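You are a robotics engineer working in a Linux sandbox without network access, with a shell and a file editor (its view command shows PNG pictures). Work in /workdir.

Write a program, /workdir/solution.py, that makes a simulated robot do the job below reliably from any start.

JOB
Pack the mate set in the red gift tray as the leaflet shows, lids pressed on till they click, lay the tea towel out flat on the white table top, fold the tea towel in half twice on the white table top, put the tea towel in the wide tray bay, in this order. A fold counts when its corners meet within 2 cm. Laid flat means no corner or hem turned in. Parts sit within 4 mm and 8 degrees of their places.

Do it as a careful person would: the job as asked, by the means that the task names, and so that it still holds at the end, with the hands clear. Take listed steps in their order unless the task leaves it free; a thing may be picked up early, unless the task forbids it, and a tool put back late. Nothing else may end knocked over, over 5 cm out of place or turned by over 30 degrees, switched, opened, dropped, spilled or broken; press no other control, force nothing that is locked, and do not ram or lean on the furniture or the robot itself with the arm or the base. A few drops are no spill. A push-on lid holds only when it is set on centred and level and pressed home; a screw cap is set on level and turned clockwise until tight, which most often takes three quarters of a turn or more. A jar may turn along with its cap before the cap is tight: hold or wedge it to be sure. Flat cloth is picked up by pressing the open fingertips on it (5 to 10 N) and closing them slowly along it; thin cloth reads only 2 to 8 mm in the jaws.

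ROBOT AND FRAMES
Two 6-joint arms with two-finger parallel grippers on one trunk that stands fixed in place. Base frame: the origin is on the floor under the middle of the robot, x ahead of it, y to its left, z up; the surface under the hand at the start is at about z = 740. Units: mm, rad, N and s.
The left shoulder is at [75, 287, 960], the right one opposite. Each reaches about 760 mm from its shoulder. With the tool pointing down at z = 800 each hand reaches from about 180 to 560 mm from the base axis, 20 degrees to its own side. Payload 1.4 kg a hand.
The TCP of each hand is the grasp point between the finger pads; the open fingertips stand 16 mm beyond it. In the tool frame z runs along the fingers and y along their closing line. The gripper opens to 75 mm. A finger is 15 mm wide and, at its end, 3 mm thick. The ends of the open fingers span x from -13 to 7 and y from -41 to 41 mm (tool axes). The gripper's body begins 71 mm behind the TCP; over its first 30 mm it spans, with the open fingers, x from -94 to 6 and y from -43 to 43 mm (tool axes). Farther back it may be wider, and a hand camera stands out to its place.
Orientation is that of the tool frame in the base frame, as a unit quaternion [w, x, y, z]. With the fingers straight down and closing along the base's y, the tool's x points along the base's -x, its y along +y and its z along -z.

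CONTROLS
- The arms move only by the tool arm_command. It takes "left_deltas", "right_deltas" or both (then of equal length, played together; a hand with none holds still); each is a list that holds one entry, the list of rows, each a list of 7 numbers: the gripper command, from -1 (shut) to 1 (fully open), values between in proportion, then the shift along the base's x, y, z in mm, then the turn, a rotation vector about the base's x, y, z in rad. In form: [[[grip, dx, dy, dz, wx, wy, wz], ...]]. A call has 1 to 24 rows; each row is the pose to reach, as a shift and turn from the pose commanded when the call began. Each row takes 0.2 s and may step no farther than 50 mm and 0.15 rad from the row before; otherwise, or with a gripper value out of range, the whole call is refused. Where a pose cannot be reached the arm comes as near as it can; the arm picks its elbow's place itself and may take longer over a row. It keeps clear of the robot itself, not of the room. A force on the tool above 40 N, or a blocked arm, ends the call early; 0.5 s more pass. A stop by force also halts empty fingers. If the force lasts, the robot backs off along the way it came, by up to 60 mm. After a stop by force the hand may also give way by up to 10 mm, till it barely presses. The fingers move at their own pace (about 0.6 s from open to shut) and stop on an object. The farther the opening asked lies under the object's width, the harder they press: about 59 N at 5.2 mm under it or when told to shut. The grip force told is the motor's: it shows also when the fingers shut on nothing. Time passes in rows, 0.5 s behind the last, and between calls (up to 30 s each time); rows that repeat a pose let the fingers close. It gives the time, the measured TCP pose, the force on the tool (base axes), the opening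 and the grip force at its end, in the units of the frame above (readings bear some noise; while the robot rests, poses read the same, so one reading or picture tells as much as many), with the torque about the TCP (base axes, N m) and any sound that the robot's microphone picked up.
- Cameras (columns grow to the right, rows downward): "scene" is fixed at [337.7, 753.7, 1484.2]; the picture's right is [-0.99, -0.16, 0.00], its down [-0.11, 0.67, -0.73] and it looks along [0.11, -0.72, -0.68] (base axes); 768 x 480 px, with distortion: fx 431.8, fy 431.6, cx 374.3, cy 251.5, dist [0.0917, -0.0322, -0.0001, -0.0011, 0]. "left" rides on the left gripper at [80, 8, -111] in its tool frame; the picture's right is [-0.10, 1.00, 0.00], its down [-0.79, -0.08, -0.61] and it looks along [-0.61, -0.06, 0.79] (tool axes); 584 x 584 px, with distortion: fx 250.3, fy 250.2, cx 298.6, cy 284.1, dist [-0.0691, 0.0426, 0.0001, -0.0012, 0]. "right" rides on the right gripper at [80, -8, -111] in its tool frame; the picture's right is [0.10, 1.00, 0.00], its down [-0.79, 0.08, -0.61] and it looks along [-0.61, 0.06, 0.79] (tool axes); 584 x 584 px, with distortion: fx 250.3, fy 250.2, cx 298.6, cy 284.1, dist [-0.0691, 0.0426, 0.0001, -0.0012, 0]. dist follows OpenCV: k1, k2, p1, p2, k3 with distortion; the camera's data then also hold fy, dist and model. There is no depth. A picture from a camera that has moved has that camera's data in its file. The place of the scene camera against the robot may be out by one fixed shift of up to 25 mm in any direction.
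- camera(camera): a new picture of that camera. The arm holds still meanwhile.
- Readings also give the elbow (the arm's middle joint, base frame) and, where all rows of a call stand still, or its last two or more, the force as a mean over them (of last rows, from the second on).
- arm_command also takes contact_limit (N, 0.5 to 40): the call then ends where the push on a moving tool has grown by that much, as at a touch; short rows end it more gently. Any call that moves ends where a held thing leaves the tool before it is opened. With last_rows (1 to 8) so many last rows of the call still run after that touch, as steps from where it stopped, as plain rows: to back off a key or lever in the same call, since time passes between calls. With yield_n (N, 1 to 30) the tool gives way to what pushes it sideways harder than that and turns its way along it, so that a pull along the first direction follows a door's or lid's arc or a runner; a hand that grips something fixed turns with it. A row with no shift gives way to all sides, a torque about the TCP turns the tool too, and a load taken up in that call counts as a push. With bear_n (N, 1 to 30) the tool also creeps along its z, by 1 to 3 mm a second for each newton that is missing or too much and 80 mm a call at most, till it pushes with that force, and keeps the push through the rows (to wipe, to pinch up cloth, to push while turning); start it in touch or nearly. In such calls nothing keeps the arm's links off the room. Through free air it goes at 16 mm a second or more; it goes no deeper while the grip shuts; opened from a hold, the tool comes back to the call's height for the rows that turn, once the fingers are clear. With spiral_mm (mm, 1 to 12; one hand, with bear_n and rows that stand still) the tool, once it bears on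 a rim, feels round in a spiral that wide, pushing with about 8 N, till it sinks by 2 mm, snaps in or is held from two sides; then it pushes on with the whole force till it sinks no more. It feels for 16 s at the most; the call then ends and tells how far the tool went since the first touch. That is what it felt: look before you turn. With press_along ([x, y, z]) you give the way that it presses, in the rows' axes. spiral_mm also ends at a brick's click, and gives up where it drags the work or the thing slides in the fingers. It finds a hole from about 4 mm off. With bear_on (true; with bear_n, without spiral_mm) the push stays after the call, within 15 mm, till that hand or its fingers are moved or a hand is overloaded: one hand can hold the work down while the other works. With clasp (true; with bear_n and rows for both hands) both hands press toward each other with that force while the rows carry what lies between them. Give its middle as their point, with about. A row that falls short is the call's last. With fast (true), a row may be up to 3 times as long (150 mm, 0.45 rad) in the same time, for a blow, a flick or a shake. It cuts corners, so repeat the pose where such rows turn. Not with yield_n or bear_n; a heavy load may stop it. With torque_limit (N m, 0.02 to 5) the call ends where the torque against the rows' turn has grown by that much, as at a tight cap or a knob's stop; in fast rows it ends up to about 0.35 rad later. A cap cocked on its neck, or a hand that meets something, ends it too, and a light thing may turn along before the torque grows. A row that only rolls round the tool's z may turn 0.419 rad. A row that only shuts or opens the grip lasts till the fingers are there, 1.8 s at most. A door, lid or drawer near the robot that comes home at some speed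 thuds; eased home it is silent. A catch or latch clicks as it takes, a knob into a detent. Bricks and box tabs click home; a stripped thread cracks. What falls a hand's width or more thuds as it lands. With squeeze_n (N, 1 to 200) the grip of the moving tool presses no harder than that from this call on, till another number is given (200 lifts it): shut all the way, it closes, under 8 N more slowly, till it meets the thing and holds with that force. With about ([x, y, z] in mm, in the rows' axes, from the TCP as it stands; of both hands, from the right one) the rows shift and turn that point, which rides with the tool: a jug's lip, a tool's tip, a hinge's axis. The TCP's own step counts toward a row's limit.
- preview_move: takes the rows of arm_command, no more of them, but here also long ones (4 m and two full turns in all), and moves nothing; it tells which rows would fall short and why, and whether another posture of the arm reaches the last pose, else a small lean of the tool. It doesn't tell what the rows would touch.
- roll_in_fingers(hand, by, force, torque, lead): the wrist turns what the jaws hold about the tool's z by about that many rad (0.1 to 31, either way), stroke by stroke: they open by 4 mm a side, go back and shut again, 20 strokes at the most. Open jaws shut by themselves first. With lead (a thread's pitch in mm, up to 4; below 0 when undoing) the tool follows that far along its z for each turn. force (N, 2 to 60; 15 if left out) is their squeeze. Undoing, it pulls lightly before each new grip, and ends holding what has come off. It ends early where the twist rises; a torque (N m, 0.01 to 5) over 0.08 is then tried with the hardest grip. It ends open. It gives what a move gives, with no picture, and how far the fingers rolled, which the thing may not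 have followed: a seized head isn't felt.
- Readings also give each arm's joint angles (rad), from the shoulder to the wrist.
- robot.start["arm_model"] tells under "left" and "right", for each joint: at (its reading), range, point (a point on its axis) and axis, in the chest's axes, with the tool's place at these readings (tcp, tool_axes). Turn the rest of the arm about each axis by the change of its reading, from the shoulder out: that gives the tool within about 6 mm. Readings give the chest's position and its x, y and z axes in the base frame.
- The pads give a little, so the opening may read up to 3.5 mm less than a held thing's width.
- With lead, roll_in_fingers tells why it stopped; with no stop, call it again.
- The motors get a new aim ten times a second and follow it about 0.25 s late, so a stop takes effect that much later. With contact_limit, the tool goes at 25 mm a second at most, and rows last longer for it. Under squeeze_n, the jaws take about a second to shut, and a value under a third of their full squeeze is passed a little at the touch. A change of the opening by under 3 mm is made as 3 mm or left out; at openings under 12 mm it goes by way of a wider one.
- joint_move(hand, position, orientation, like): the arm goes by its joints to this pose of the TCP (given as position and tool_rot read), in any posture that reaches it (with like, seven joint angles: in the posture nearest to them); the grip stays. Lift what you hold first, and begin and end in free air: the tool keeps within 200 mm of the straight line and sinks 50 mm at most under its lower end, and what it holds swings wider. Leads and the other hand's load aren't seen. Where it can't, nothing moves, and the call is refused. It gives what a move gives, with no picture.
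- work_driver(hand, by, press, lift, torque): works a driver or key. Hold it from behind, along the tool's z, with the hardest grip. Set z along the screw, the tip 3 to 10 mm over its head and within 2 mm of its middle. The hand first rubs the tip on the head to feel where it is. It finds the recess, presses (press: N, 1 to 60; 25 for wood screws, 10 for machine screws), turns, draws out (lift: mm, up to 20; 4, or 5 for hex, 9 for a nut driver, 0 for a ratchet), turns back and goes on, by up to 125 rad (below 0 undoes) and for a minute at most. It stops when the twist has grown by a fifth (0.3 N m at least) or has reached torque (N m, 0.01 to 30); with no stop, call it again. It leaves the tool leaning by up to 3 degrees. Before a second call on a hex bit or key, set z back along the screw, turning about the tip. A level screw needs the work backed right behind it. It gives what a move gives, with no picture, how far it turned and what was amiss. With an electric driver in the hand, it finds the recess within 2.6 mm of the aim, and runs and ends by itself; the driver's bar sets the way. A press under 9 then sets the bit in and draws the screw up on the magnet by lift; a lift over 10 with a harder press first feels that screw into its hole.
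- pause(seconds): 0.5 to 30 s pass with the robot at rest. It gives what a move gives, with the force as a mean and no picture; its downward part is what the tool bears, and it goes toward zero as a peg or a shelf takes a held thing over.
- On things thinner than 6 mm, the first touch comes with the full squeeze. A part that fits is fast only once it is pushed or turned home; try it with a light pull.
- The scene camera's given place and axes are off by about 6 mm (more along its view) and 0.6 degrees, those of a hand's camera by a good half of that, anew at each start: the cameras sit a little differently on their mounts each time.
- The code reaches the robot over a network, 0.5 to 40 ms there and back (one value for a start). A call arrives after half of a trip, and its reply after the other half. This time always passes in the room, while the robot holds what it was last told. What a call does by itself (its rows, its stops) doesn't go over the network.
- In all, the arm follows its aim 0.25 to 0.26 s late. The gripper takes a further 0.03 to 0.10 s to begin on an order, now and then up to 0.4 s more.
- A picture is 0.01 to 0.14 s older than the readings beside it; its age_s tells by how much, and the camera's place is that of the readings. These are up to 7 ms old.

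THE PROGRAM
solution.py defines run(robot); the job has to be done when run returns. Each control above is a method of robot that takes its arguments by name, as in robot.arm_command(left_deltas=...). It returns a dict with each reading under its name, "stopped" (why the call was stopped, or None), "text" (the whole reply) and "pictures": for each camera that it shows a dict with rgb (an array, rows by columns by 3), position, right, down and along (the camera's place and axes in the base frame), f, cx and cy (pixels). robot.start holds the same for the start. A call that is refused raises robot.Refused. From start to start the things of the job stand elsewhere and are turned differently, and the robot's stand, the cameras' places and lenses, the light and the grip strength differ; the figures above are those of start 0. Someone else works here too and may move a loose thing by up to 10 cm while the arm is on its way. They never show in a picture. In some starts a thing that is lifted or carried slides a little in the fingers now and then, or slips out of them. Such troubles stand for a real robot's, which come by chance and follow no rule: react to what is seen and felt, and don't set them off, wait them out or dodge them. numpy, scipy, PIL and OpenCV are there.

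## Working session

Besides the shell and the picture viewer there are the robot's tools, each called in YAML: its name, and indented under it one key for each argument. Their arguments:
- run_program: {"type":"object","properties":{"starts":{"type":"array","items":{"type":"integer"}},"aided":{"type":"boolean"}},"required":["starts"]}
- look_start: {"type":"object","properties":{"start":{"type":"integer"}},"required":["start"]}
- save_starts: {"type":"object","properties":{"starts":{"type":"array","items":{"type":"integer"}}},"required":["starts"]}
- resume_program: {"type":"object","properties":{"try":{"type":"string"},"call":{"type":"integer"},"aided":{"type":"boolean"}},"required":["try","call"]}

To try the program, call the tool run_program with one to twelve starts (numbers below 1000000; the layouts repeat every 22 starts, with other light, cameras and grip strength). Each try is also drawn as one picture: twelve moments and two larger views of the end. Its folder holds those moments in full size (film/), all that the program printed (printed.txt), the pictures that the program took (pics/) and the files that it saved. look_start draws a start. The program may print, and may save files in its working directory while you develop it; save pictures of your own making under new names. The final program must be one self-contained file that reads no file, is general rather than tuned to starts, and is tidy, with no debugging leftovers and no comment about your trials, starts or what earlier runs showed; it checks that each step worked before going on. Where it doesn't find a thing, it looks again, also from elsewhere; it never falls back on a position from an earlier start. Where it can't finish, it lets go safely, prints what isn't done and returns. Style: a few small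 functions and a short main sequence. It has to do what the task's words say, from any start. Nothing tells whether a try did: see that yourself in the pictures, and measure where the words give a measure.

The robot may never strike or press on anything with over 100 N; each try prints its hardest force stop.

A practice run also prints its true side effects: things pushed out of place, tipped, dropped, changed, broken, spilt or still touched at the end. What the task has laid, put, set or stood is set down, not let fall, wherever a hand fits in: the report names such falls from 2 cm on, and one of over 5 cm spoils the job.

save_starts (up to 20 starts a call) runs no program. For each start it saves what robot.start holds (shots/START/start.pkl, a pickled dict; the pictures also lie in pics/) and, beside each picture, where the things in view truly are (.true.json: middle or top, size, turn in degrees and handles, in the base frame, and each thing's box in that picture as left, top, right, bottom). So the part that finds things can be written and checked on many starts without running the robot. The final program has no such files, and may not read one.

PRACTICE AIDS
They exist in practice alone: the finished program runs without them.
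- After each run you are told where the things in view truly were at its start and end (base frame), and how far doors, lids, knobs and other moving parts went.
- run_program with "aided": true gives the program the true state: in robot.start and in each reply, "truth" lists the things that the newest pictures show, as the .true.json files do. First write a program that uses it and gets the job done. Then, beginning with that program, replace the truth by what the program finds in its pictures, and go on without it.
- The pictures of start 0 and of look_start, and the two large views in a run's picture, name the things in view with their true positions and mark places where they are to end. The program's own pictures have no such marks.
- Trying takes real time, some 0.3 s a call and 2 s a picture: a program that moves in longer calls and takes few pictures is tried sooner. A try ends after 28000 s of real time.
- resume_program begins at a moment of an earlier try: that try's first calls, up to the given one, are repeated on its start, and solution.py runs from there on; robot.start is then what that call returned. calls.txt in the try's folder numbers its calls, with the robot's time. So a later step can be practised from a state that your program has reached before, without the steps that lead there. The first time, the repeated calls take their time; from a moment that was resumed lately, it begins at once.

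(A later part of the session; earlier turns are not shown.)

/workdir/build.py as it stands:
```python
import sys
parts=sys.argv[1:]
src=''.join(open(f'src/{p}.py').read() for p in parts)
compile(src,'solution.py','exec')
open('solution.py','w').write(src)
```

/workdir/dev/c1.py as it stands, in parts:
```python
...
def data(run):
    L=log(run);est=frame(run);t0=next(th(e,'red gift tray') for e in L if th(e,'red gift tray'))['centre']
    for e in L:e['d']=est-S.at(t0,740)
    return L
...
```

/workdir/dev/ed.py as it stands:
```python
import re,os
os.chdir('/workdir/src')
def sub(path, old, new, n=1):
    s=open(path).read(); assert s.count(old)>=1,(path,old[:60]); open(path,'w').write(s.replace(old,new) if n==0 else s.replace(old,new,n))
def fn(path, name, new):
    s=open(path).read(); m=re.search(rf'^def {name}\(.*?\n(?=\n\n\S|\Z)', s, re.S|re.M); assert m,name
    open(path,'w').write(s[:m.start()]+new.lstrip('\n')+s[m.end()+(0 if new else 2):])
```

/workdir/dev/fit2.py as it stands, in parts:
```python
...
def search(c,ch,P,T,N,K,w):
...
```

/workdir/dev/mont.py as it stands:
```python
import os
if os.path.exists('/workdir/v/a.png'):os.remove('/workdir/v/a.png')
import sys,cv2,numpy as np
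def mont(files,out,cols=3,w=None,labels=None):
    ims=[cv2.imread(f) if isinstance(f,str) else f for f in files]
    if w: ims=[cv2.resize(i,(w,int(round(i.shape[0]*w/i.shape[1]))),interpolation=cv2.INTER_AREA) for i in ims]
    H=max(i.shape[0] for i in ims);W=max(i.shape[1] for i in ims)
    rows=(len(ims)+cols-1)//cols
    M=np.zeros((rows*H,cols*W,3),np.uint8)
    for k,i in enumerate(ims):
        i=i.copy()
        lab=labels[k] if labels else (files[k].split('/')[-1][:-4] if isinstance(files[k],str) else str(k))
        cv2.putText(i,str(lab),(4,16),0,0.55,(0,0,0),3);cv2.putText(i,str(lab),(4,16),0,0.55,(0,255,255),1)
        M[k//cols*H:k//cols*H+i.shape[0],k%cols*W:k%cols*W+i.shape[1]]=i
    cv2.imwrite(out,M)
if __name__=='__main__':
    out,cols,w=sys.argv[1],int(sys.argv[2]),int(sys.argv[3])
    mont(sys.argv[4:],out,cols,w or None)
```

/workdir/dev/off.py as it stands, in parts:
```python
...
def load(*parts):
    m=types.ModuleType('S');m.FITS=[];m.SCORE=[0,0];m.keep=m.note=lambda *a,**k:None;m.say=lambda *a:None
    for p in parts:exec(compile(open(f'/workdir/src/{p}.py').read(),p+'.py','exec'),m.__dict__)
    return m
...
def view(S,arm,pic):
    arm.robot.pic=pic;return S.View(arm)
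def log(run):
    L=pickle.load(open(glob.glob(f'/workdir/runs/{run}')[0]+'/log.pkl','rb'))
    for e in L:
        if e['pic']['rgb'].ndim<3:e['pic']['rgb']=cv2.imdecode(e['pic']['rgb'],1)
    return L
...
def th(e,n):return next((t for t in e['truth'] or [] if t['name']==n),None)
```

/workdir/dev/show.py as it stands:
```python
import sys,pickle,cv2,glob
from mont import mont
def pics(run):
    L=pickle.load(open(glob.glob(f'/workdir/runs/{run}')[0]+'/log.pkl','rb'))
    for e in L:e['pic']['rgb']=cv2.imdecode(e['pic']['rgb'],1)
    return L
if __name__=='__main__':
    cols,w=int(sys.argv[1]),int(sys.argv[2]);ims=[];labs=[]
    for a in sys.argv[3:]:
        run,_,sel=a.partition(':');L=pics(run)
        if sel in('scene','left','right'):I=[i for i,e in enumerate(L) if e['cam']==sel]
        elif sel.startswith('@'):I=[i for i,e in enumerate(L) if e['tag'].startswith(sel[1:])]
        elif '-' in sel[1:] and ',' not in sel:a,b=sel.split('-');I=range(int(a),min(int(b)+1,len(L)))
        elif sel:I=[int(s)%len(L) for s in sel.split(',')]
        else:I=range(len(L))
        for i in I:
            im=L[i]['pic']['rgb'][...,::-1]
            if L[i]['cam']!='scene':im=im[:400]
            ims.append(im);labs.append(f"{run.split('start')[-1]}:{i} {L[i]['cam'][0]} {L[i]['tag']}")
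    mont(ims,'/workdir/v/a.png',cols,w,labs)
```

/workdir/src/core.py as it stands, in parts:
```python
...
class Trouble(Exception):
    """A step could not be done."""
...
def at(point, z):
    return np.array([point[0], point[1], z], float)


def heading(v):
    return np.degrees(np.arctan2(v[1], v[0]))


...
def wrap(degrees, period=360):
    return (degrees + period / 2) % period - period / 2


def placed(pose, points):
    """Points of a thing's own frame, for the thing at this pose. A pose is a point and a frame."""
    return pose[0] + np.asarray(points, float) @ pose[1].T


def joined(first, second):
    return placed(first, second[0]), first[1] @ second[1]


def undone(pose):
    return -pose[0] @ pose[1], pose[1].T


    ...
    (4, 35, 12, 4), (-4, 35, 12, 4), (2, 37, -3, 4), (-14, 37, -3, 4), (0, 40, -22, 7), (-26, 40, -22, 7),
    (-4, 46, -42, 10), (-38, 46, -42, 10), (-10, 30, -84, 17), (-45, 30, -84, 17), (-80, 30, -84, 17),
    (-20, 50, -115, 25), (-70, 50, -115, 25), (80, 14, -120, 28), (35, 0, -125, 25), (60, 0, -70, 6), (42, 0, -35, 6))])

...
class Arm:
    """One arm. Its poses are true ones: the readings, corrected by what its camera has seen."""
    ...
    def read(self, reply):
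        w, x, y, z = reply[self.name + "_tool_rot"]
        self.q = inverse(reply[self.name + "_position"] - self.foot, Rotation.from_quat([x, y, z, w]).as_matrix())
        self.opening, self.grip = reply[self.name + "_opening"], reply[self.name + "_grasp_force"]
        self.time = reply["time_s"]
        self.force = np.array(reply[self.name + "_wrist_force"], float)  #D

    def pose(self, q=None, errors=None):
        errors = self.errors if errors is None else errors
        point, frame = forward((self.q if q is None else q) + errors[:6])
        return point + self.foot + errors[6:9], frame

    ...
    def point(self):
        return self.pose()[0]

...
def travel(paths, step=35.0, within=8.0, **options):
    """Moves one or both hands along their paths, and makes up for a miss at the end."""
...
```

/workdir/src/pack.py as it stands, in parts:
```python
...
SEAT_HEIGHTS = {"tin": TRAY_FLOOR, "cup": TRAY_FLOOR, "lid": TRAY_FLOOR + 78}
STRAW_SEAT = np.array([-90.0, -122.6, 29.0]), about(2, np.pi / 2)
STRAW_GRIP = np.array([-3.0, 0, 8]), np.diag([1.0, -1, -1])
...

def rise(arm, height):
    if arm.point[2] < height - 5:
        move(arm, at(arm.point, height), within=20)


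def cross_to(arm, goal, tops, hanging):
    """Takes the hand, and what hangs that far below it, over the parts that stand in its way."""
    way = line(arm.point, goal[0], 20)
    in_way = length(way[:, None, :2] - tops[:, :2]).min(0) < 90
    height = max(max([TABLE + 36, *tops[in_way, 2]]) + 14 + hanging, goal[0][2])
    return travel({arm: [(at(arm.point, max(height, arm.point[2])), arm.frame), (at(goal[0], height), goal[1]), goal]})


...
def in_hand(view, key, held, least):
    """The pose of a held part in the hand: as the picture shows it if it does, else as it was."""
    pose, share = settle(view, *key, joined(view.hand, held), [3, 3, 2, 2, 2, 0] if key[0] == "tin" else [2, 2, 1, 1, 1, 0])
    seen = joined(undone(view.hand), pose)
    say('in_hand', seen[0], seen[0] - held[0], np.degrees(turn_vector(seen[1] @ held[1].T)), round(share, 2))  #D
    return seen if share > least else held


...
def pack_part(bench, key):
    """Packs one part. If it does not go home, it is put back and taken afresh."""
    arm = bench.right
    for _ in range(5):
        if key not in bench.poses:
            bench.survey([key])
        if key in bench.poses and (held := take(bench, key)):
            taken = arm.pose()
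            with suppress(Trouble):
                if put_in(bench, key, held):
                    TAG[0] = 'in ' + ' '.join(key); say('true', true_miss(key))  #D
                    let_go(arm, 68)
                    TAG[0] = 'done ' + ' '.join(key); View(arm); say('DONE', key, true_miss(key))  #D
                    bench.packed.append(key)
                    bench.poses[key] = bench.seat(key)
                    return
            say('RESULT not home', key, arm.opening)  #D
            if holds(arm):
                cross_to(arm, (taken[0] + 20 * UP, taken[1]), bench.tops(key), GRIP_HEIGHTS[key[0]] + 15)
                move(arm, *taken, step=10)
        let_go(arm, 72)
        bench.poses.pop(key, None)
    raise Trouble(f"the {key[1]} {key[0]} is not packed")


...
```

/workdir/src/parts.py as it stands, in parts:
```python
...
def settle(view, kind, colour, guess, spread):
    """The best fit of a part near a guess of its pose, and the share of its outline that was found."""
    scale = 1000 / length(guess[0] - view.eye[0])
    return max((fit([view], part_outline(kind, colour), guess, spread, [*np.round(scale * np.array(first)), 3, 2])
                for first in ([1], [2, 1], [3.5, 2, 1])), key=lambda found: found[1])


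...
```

```bash
cd /workdir/dev; cat > s4.py <<'E'
from c1 import *
import sys
S=load('core','vision','tray','parts','pack')
for run,I in (('050_start4',range(49,73)),('050_start3',range(48,56)),('050_start10',range(42,49))):
    L=log(run)
    for i in I:
        e=L[i];a=S.Arm.__new__(S.Arm);a.__dict__.update(e['arm']);p,f=a.pose()
        c=th(e,'wooden mate cup')
        print(run[4:],i,e['tag'],p.round(),'yaw',round(S.wrap(S.heading(f[:,1])-90)),'tilt',round(np.degrees(np.arccos(-f[2,2]))),a.q.round(2),c and (c['centre'],c['tilt']))
E
python3 s4.py; python3 show.py 4 480 050_start4:49,51,52,53 050_start3:49,51,52,53; grep -m1 -A1 "out of reach" /workdir/runs/050_start10/calls.txt | cut -c1-600
```

```text
start4 49 hover lid orange [ 499. -284.  813.] yaw 12 tilt 1 [ 0.05  0.95  1.09  1.08 -0.02 -0.14] ([636.0, -323.0, 785.0], 0)
start4 50 at lid orange [ 513. -284.  787.] yaw 13 tilt 0 [ 0.05  1.07  0.97  1.09 -0.02 -0.15] ([636.0, -323.0, 785.0], 0)
start4 51 at lid orange [ 515. -283.  770.] yaw 12 tilt 1 [ 0.05  1.09  1.01  1.03 -0.02 -0.15] ([636.0, -323.0, 785.0], 0)
start4 52 shut lid orange [ 516. -289.  769.] yaw 12 tilt 1 [ 0.04  1.1   0.99  1.03 -0.03 -0.15] ([636.0, -323.0, 786.0], 1)
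start4 53 over lid orange [ 316. -375.  880.] yaw -12 tilt 2 [-0.27  0.25  1.95  0.96 -0.02 -0.05] ([703.0, -270.0, 766.0], 90)
start4 54 over lid orange [ 239. -295. 1030.] yaw -1 tilt 9 [ 0.01 -0.31  1.87  1.42 -0.01  0.04] ([703.0, -270.0, 766.0], 90)
start4 55 over lid orange [ 288. -394.  878.] yaw -13 tilt 2 [-0.36  0.18  2.05  0.94 -0.02 -0.12] ([703.0, -270.0, 766.0], 90)
start4 56 over lid orange [ 278. -398.  864.] yaw -13 tilt 2 [-0.39  0.18  2.11  0.88 -0.02 -0.14] ([703.0, -270.0, 766.0], 90)
start4 57 over lid orange [ 280. -398.  864.] yaw -14 tilt 2 [-0.38  0.18  2.11  0.87 -0.03 -0.13] ([703.0, -270.0, 766.0], 90)
start4 58 over lid orange [ 297. -400.  873.] yaw -14 tilt 1 [-0.38  0.18  2.06  0.88 -0.01 -0.12] ([703.0, -270.0, 766.0], 90)
start4 59 over lid orange [ 282. -399.  864.] yaw -13 tilt 1 [-0.38  0.18  2.11  0.87 -0.03 -0.13] ([703.0, -270.0, 766.0], 90)
start4 60 over lid orange [ 270. -394.  872.] yaw -14 tilt 3 [-0.39  0.16  2.11  0.92 -0.02 -0.12] ([703.0, -270.0, 766.0], 90)
start4 61 over lid orange [ 281. -399.  863.] yaw -13 tilt 2 [-0.38  0.19  2.1   0.88 -0.03 -0.14] ([703.0, -270.0, 766.0], 90)
start4 62 over lid orange [ 289. -398.  875.] yaw -13 tilt 1 [-0.38  0.15  2.09  0.88 -0.02 -0.13] ([703.0, -270.0, 766.0], 90)
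start4 63 over lid orange [ 285. -398.  865.] yaw -13 tilt 1 [-0.38  0.19  2.09  0.88 -0.02 -0.13] ([703.0, -270.0, 766.0], 90)
start4 64 over lid orange [ 280. -397.  863.] yaw -13 tilt 2 [-0.38  0.18  2.11  0.87 -0.03 -0.13] ([703.0, -270.0, 766.0], 90)
start4 65 over lid orange [ 412. -230.  967.] yaw -10 tilt 32 [ 0.25  0.02  1.9   0.69 -0.24  0.39] ([703.0, -270.0, 766.0], 90)
start4 66 hover lid orange [ 502. -282.  812.] yaw -8 tilt 1 [ 0.02  0.97  1.07  1.09 -0.01  0.18] ([703.0, -270.0, 766.0], 90)
start4 67 at lid orange [ 512. -287.  787.] yaw -8 tilt 0 [ 0.01  1.06  1.    1.07 -0.01  0.17] ([703.0, -270.0, 766.0], 90)
start4 68 at lid orange [ 513. -289.  766.] yaw -8 tilt 0 [ 0.01  1.1   1.01  1.02 -0.02  0.17] ([703.0, -270.0, 766.0], 90)
start4 69 shut lid orange [ 517. -289.  767.] yaw -8 tilt 1 [ 0.01  1.09  1.01  1.01 -0.02  0.17] ([703.0, -270.0, 766.0], 90)
start4 70 over lid orange [ 278. -397.  871.] yaw -24 tilt 4 [-0.42  0.2   2.06  0.94 -0.01  0.02] ([703.0, -270.0, 766.0], 90)
start4 71 over lid orange [ 277. -396.  857.] yaw -25 tilt 3 [-0.42  0.2   2.12  0.87 -0.01  0.02] ([703.0, -270.0, 766.0], 90)
start4 72 done lid orange [ 276. -396.  894.] yaw -25 tilt 2 [-0.42  0.12  2.05  1.   -0.01  0.03] ([703.0, -270.0, 766.0], 90)
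start3 48 at lid orange [ 514. -374.  790.] yaw -9 tilt 0 [-0.16  1.12  0.88  1.14 -0.01  0.02] ([600.0, -465.0, 785.0], 0)
start3 49 at lid orange [ 515. -376.  773.] yaw -9 tilt 0 [-0.16  1.14  0.9   1.09 -0.02  0.02] ([601.0, -466.0, 785.0], 0)
start3 50 shut lid orange [ 518. -381.  766.] yaw -9 tilt 2 [-0.17  1.13  0.93  1.04 -0.02  0.01] ([602.0, -466.0, 785.0], 0)
start3 51 over lid orange [ 315. -478.  877.] yaw -33 tilt 1 [-0.61  0.39  1.76  0.99 -0.01 -0.01] ([602.0, -466.0, 785.0], 0)
start3 52 over lid orange [ 243. -395. 1032.] yaw 0 tilt 7 [-0.39 -0.18  1.76  1.43 -0.02 -0.36] ([602.0, -466.0, 785.0], 0)
start3 53 over lid orange [ 288. -504.  875.] yaw -35 tilt 1 [-0.72  0.38  1.78  0.98  0.   -0.08] ([602.0, -466.0, 785.0], 0)
start3 54 over lid orange [ 286. -506.  862.] yaw -36 tilt 0 [-0.73  0.39  1.83  0.92 -0.01 -0.08] ([602.0, -466.0, 785.0], 0)
start3 55 over lid orange [ 289. -497.  868.] yaw -37 tilt 4 [-0.73  0.4   1.8   0.96  0.04 -0.06] ([602.0, -466.0, 785.0], 0)
start10 42 at lid pink [ 517. -296.  764.] yaw 1 tilt 0 [ 0.01  1.13  0.96  1.06  0.   -0.02] ([653.0, -540.0, 783.0], 14)
start10 43 shut lid pink [ 512. -294.  764.] yaw 0 tilt 0 [ 0.01  1.11  1.    1.03  0.01 -0.  ] ([653.0, -540.0, 783.0], 14)
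start10 44 over lid pink [ 402. -556.  872.] yaw -40 tilt 3 [-0.65  0.94  0.9   1.36  0.02  0.03] ([653.0, -540.0, 783.0], 14)
start10 45 over lid pink [ 407. -557.  855.] yaw -40 tilt 4 [-0.65  1.    0.86  1.36  0.01  0.04] ([653.0, -540.0, 783.0], 14)
start10 46 over lid pink [ 407. -558.  857.] yaw -39 tilt 5 [-0.65  1.02  0.81  1.4   0.03  0.02] ([653.0, -540.0, 783.0], 14)
start10 47 over lid pink [ 404. -560.  862.] yaw -39 tilt 5 [-0.66  1.    0.83  1.39  0.03  0.01] ([653.0, -540.0, 783.0], 14)
start10 48 over lid pink [ 405. -558.  853.] yaw -40 tilt 5 [-0.65  1.01  0.85  1.36  0.01  0.04] ([653.0, -540.0, 783.0], 14)
```

View /workdir/v/a.png

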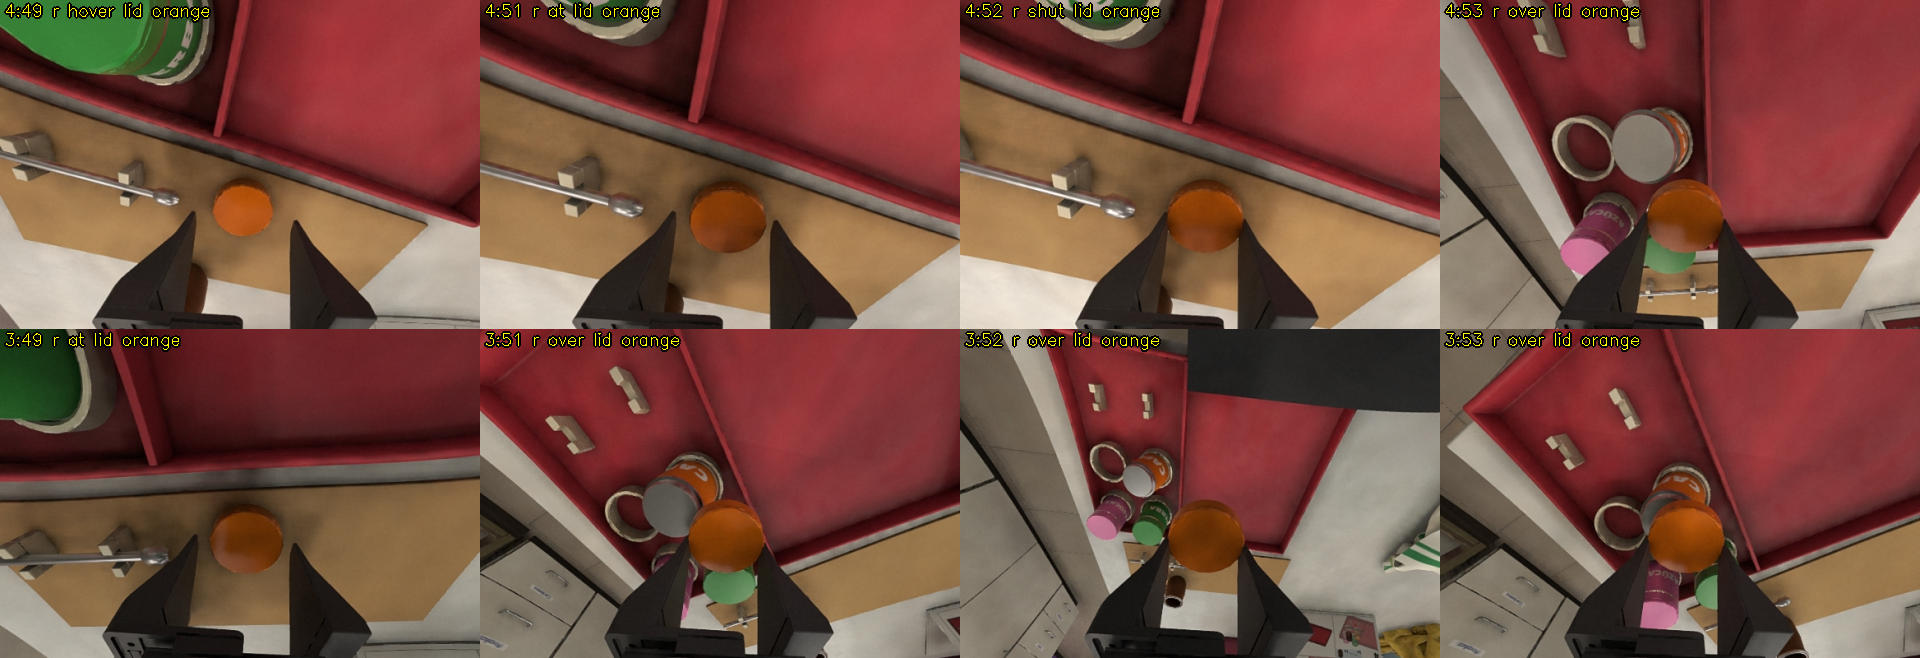

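```bash
cd /workdir/dev; cat > s5.py <<'E'
from c1 import *
import sys
S=load('core','vision','tray','parts','pack')
rows=[]
for run in sorted(map(os.path.basename,glob.glob('/workdir/runs/050_*')+glob.glob('/workdir/runs/011_*'))):
    L=data(run);txt=open(f'/workdir/runs/{run}/log.txt').read().split('\n')
    for i,e in enumerate(L):
        if e['tag'].startswith('shut lid'):
            e0=L[i-1];a=S.Arm.__new__(S.Arm);a.__dict__.update(e0['arm']);c=th(e,'wooden mate cup') or th(L[i-1],'wooden mate cup') or th(L[i-3],'wooden mate cup')
            if not c:continue
            top=S.placed(S.undone(a.pose()),np.array(c['centre'])+e['d']+[0,0,39])
            k=next(k for k,l in enumerate(txt) if l.startswith(f'PIC {i} '))
            F=re.search(r'F \[([^\]]*)\]',txt[k-2]).group(1).split()[-1]
            if abs(top[1])<110 and top[0]>-150:print(run,e['tag'],top.round(),'Fz',F)
E
python3 s5.py; cd ..; for s in 6 8 10 1 2; do echo == $s; awk '/PIC.*(hover|shut) lid pink/{f=1} /^short/{if(f)exit} f' runs/050_start$s/log.txt | grep -v "^  t\|>>" | cut -c1-120 | head -16; done
```

```text
011_start0 shut lid orange [-135. -110.  -30.] Fz -0.5
011_start3 shut lid orange [-103.  -73.  -53.] Fz 25.2
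050_start3 shut lid orange [-100.  -77.  -50.] Fz 17.8
050_start4 shut lid orange [-112.  -63.  -53.] Fz 13.3
050_start9 shut lid orange [-120.  -72.  -61.] Fz -0.8
== 6
PIC 40 right hover lid pink
look_for {('lid', 'pink'): array([ 526.6, -237.7,  745.6]), ('cup', 'cup'): None}
PIC 41 right at lid pink
look_for {('lid', 'pink'): array([ 526.8, -240.2,  745. ])}
PIC 42 right at lid pink
look_for {('lid', 'pink'): array([ 526.9, -239.8,  745.2])}
PIC 43 right shut lid pink
in_hand [-1.7 -0.2 18.5] [-0.7 -0.1 -0.1] [-0.2 -0.3 -0. ] 0.87
PIC 44 right over lid pink
in_hand [-3.9 -0.6 20.4] [-2.2 -0.4  1.8] [  2.5 -21.5   0. ] 0.82
tray_in [ 318.9 -338.1  740.3] [-0.  -0.7 -0.4] 0.87
miss [ -4.3   1.7 -15.2] TRUE [ -3.   1. -33.] tilt 3 tray [310.0, -340.0] -90.0
PIC 45 right over lid pink
in_hand [-3.7 -0.6 20.5] [ 0.2 -0.   0.1] [-0.  0. -0.] 0.33
tray_in [ 318.  -337.   741.1] [ 0.  -0.7 -0.5] 0.86
miss [-5.9  0.7  2.4] TRUE [ -5.   1. -16.] tilt 10 tray [310.0, -340.0] -90.0
== 8
PIC 39 right hover lid pink
look_for {('lid', 'pink'): array([ 514.5, -288.2,  745.9]), ('cup', 'cup'): array([ 582.7, -509.8,  745. ])}
PIC 40 right at lid pink
look_for {('lid', 'pink'): array([ 513.3, -289.2,  746. ])}
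PIC 41 right at lid pink
look_for {('lid', 'pink'): array([ 513.7, -289. ,  745.8])}
PIC 42 right shut lid pink
in_hand [-7.8  0.1 20.7] [1.6 0.2 0.1] [ 0.1 -0.3  0. ] 0.75
PIC 43 right over lid pink
in_hand [-9.2 -0.2 21.6] [-1.3 -0.4  0.9] [  0.4 -20.3  -0.1] 0.84
tray_in [ 307.4 -386.7  740.8] [-0.  -0.5 -0.2] 0.9
miss [ -5.3   5.2 -12.8] TRUE [ -3.   4. -31.] tilt 2 tray [310.0, -390.0] -90.0
PIC 44 right over lid pink
in_hand [-8.7 -0.3 21.8] [ 0.5 -0.1  0.2] [-0.  0. -0.] 0.34
tray_in [ 307.5 -386.9  741.5] [-0.  -0.7 -0.2] 0.93
miss [-7.2  3.2  0.1] TRUE [ -5.   3. -18.] tilt 5 tray [310.0, -390.0] -90.0
== 10
PIC 40 right hover lid pink
look_for {('lid', 'pink'): array([ 518.6, -294.9,  745.8]), ('cup', 'cup'): array([ 642.1, -540.6,  746.3])}
PIC 41 right at lid pink
look_for {('lid', 'pink'): array([ 518.8, -296.6,  744.6])}
PIC 42 right at lid pink
look_for {('lid', 'pink'): array([ 518.1, -296. ,  745. ])}
PIC 43 right shut lid pink
in_hand [-5.  -0.5 18.7] [ 0.6 -0.4 -0. ] [-0.2 -0.3 -0. ] 0.83
PIC 44 right over lid pink
in_hand [-6.3 -0.5 19.5] [-1.3 -0.   0.7] [  0.  -19.5  -0.1] 0.82
tray_in [ 311.6 -393.   735. ] [-1.6  0.2 -0.8] 0.82
miss [ -1.6   2.2 -16.3] TRUE [ -1.   0. -32.] tilt 3 tray [310.0, -390.0] -90.0
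PIC 45 right over lid pink
in_hand [-6.  -0.5 19.6] [0.3 0.  0.2] [ 0. -0.  0.] 0.32
tray_in [ 311.8 -391.6  739.8] [-0.3 -0.1 -0.4] 0.8
miss [-4.7  2.6  2.4] TRUE [ -4.   2. -15.] tilt 4 tray [310.0, -390.0] -90.0
== 1
PIC 40 right hover lid pink
look_for {('lid', 'pink'): array([ 515.3, -240.5,  744.4]), ('cup', 'cup'): None}
PIC 41 right at lid pink
look_for {('lid', 'pink'): array([ 514. , -242.3,  744.1])}
PIC 42 right at lid pink
look_for {('lid', 'pink'): array([ 514.8, -241.2,  743.7])}
PIC 43 right shut lid pink
in_hand [-4.  -0.1 18.5] [-0.8 -0.1 -0.5] [-0.  -0.2 -0. ] 0.9
PIC 44 right over lid pink
in_hand [-4.1  0.2 18.6] [-0.   0.3  0. ] [0.1 0.1 0. ] 0.75
tray_in [ 306.6 -341.   739.8] [ 0.  -0.4 -0.5] 0.92
miss [ -0.8  -1.5 -12.6] TRUE [  0.   0. -29.] tilt 3 tray [310.0, -340.0] -90.0
PIC 45 right over lid pink
in_hand [-4.3  0.1 18.7] [-0.2  0.2  0.2] [0. 0. 0.] 0.82
tray_in [ 307.8 -341.1  740.1] [ 0.2 -0.9 -0.5] 0.86
miss [-1.4 -1.9 -0.5] TRUE [  0.  -1. -18.] tilt 3 tray [310.0, -340.0] -90.0
== 2
PIC 40 right hover lid pink
look_for {('lid', 'pink'): array([ 511.9, -248.7,  745.2]), ('cup', 'cup'): None}
PIC 41 right at lid pink
look_for {('lid', 'pink'): array([ 510.8, -248.5,  745.9])}
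PIC 42 right at lid pink
look_for {('lid', 'pink'): array([ 511.4, -248.1,  744.3])}
PIC 43 right shut lid pink
in_hand [-5.3 -0.  20.7] [-0.2 -0.1  0.2] [ 0.  -0.5  0. ] 0.75
PIC 44 right over lid pink
in_hand [-5.9  0.2 20.5] [-0.6  0.3 -0.2] [ 0.1 -0.4  0. ] 0.74
tray_in [ 303.4 -347.5  741.9] [ 0.9 -1.1 -0.5] 0.9
miss [  0.9   0.6 -10.2] TRUE [  1.   3. -27.] tilt 2 tray [310.0, -340.0] -90.0
PIC 45 right over lid pink
in_hand [-6.2  0.2 20.7] [-0.9  0.2 -0. ] [ 0.1 -0.4  0. ] 0.74
tray_in [ 304.1 -347.4  741.5] [ 0.8 -1.  -0.7] 0.92
miss [-0.4 -0.4 -0.2] TRUE [ -1.   2. -16.] tilt 2 tray [310.0, -340.0] -90.0
```

```bash
cd /workdir/dev; cat > e6.py <<'E'
from ed import *
sub('core.py','(-4, 46, -42, 10), (-38, 46, -42, 10), (-10, 30, -84, 17), (-45, 30, -84, 17), (-80, 30, -84, 17),\n    (-20',
 '(-4, 46, -42, 10), (-38, 46, -42, 10), (-58, 52, -54, 12), (-82, 56, -64, 14), (-10, 30, -84, 17), (-45, 30, -84, 17),\n    (-80, 30, -84, 17), (-20')
sub('pack.py','''    return travel({arm: [(at(arm.point, max(height, arm.point[2])), arm.frame), (at(goal[0], height), goal[1]), goal]})''',
'''    rise(arm, height)
    travel({arm: [(at(goal[0], height), goal[1]), goal]})''')
sub('pack.py','''    pose, share = settle(view, *key, joined(view.hand, held), [3, 3, 2, 2, 2, 0] if key[0] == "tin" else [2, 2, 1, 1, 1, 0])''',
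'''    pose, share = settle(view, *key, joined(view.hand, held), PLAY_IN_HAND[key[0]])''')
sub('pack.py','STRAW_SEAT = ','PLAY_IN_HAND = {"tin": [3, 3, 2, 2, 2, 0], "cup": [2, 2, 1, 1, 1, 0], "lid": [2, 2, 1, 0, 0, 0]}\nSTRAW_SEAT = ')
sub('pack.py','''raise Trouble(f"the {key[1]} {key[0]} is not packed")''','''raise Trouble(f"the {'mate' if key[0] == 'cup' else key[1]} {key[0]} is not packed")''')
E
python3 e6.py; cd ..; python3 build.py core vision tray parts pack main debug x30
for r in runs/050_*; do awk -v r=$r '/^PIC/{tag=$4" "$5" "$6} /^in_hand/{s=$0; gsub(/[][]/," ",s); split(s,a," "); if((a[5]^2+a[6]^2+a[7]^2>12 || a[8]^2+a[9]^2>12) && a[11]>0.6) print r, tag, $0}' $r/log.txt; done; grep -l "left the tool\|thud" runs/050_*/log.txt
```

```text
runs/050_start10 over lid green in_hand [ 0.3 -0.5 17.7] [ 4.4 -0.3 -4.2] [ 0.5 -6.6  0.2] 0.63
runs/050_start10 over lid green in_hand [-4.5 -1.6 22. ] [-0.4 -1.4  0.1] [  2.5 -15.8   0.7] 0.7
runs/050_start10 over lid pink in_hand [-6.3 -0.5 19.5] [-1.3 -0.   0.7] [  0.  -19.5  -0.1] 0.82
runs/050_start10 over lid pink in_hand [-7.  -0.8 21.6] [-1.4 -0.6  1. ] [  0.1 -18.6  -0.4] 0.91
runs/050_start10 over lid orange in_hand [-3.7 -0.4 22.5] [-0.1 -0.1 -2. ] [ -2.7 -17.4  -0.4] 0.78
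runs/050_start13 over lid green in_hand [-5.9 -0.8 19.7] [ 0.  -0.8  0.1] [  3.  -16.6  -0.1] 0.7
runs/050_start13 shut lid pink in_hand [-3.9 -0.1 18.3] [-3.4  0.3 -1.1] [-0.3 -0.5 -0. ] 0.86
runs/050_start13 shut cup cup in_hand [18.6  0.1 50.7] [-4.   0.3  0.3] [-0.6  0.9  0.3] 0.72
runs/050_start14 over lid green in_hand [-4.9 -0.8 20.3] [ 0.3 -0.3  0.1] [  1.6 -14.6   0. ] 0.79
runs/050_start2 over lid green in_hand [-0.  -0.3 18.5] [ 5.6 -0.4 -5.3] [ 0.7 -7.5  0.3] 0.69
runs/050_start2 over lid green in_hand [-2.7 -1.  21.2] [ 2.9 -1.1 -2.5] [  3.6 -12.1   0.6] 0.78
runs/050_start2 over lid orange in_hand [-3.3 -0.3 18.9] [ 0.4 -0.3 -0.3] [ -1.2 -16.8  -0.4] 0.69
runs/050_start3 over tin pink in_hand [24.7 -0.9 62.5] [ 0.3 -0.1  4.7] [-0.1 -2.7  0. ] 0.82
runs/050_start3 shut tin orange in_hand [24.2 -6.3 60.8] [-1.2  3.1  0.6] [-3.9 -0.4  2.1] 0.93
runs/050_start3 over lid green in_hand [-0.9 -0.6 18.3] [ 2.9  0.1 -2.9] [-1.  -8.7 -0.1] 0.63
runs/050_start3 over lid orange in_hand [ 4.  -1.1 20.9] [ 2.  -0.6 -4.1] [ 4.3 -0.8  0. ] 0.85
runs/050_start3 over cup cup in_hand [11.9 -1.  53.5] [-3.   0.1  1.8] [-0.2 -1.2  0.1] 0.69
runs/050_start3 over cup cup in_hand [10.7 -0.8 53.6] [-4.3  0.3  1.9] [-0.4 -2.1  0.2] 0.62
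runs/050_start4 over lid green in_hand [ 0.6 -0.8 15.8] [ 5.1 -0.9 -3.1] [ -0.1 -10.3  -0.1] 0.68
runs/050_start4 over lid pink in_hand [-5.2 -0.3 19.8] [-0.3 -0.6  0.6] [ -0.2 -16.9  -0.2] 0.77
runs/050_start4 over lid orange in_hand [ 0.6  0.4 19.1] [ 0.3  0.2 -7.7] [ -1.7 -16.1  -0. ] 0.68
runs/050_start4 shut lid orange in_hand [-3.7 -0.1 18.7] [-5.7  0.1 -3.1] [-0.5 -1.7 -0. ] 0.88
runs/050_start4 over lid orange in_hand [-5.5  0.3 18.7] [-1.8  0.4  0. ] [ -3.2 -22.3  -0.4] 0.77
runs/050_start5 over tin orange in_hand [16.5 -0.9 68.1] [-2.8 -0.9  2.4] [ 0.6 -1.8 -0.2] 0.89
runs/050_start5 over cup cup in_hand [ 2.9 -0.1 57.9] [-5.4  0.5  2.9] [-0.5 -2.   0.1] 0.74
runs/050_start5 over cup cup in_hand [ 2.8  0.1 58.2] [-5.5  0.7  3.2] [-0.6 -1.9  0.2] 0.72
runs/050_start6 over lid pink in_hand [-3.9 -0.6 20.4] [-2.2 -0.4  1.8] [  2.5 -21.5   0. ] 0.82
runs/050_start6 over lid orange in_hand [-4.6 -0.1 23.1] [-1.1 -0.1  0. ] [ -0.8 -19.6  -0.1] 0.84
runs/050_start8 over lid green in_hand [ 0.4 -0.5 16.8] [ 5.3 -0.2 -4.6] [ 0.9 -7.5  0.1] 0.67
runs/050_start8 over lid pink in_hand [-9.2 -0.2 21.6] [-1.3 -0.4  0.9] [  0.4 -20.3  -0.1] 0.84
runs/050_start8 over lid orange in_hand [-3.1 -0.2 19.6] [-0.   0.1  0.6] [ -2.2 -15.7  -0.2] 0.65
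runs/050_start9 shut tin orange in_hand [19.1 -1.1 60.8] [-4.8  9.3  3.8] [-8.6 -2.2  4.5] 0.95
runs/050_start9 over lid green in_hand [ 1.4 -0.7 15.9] [ 3.8 -0.5 -3.1] [  0.6 -10.1   0. ] 0.77
runs/050_start9 over lid orange in_hand [-6.6 -0.2 19.3] [-2.3  0.2  0.5] [ -1.2 -22.3  -0.6] 0.84
```

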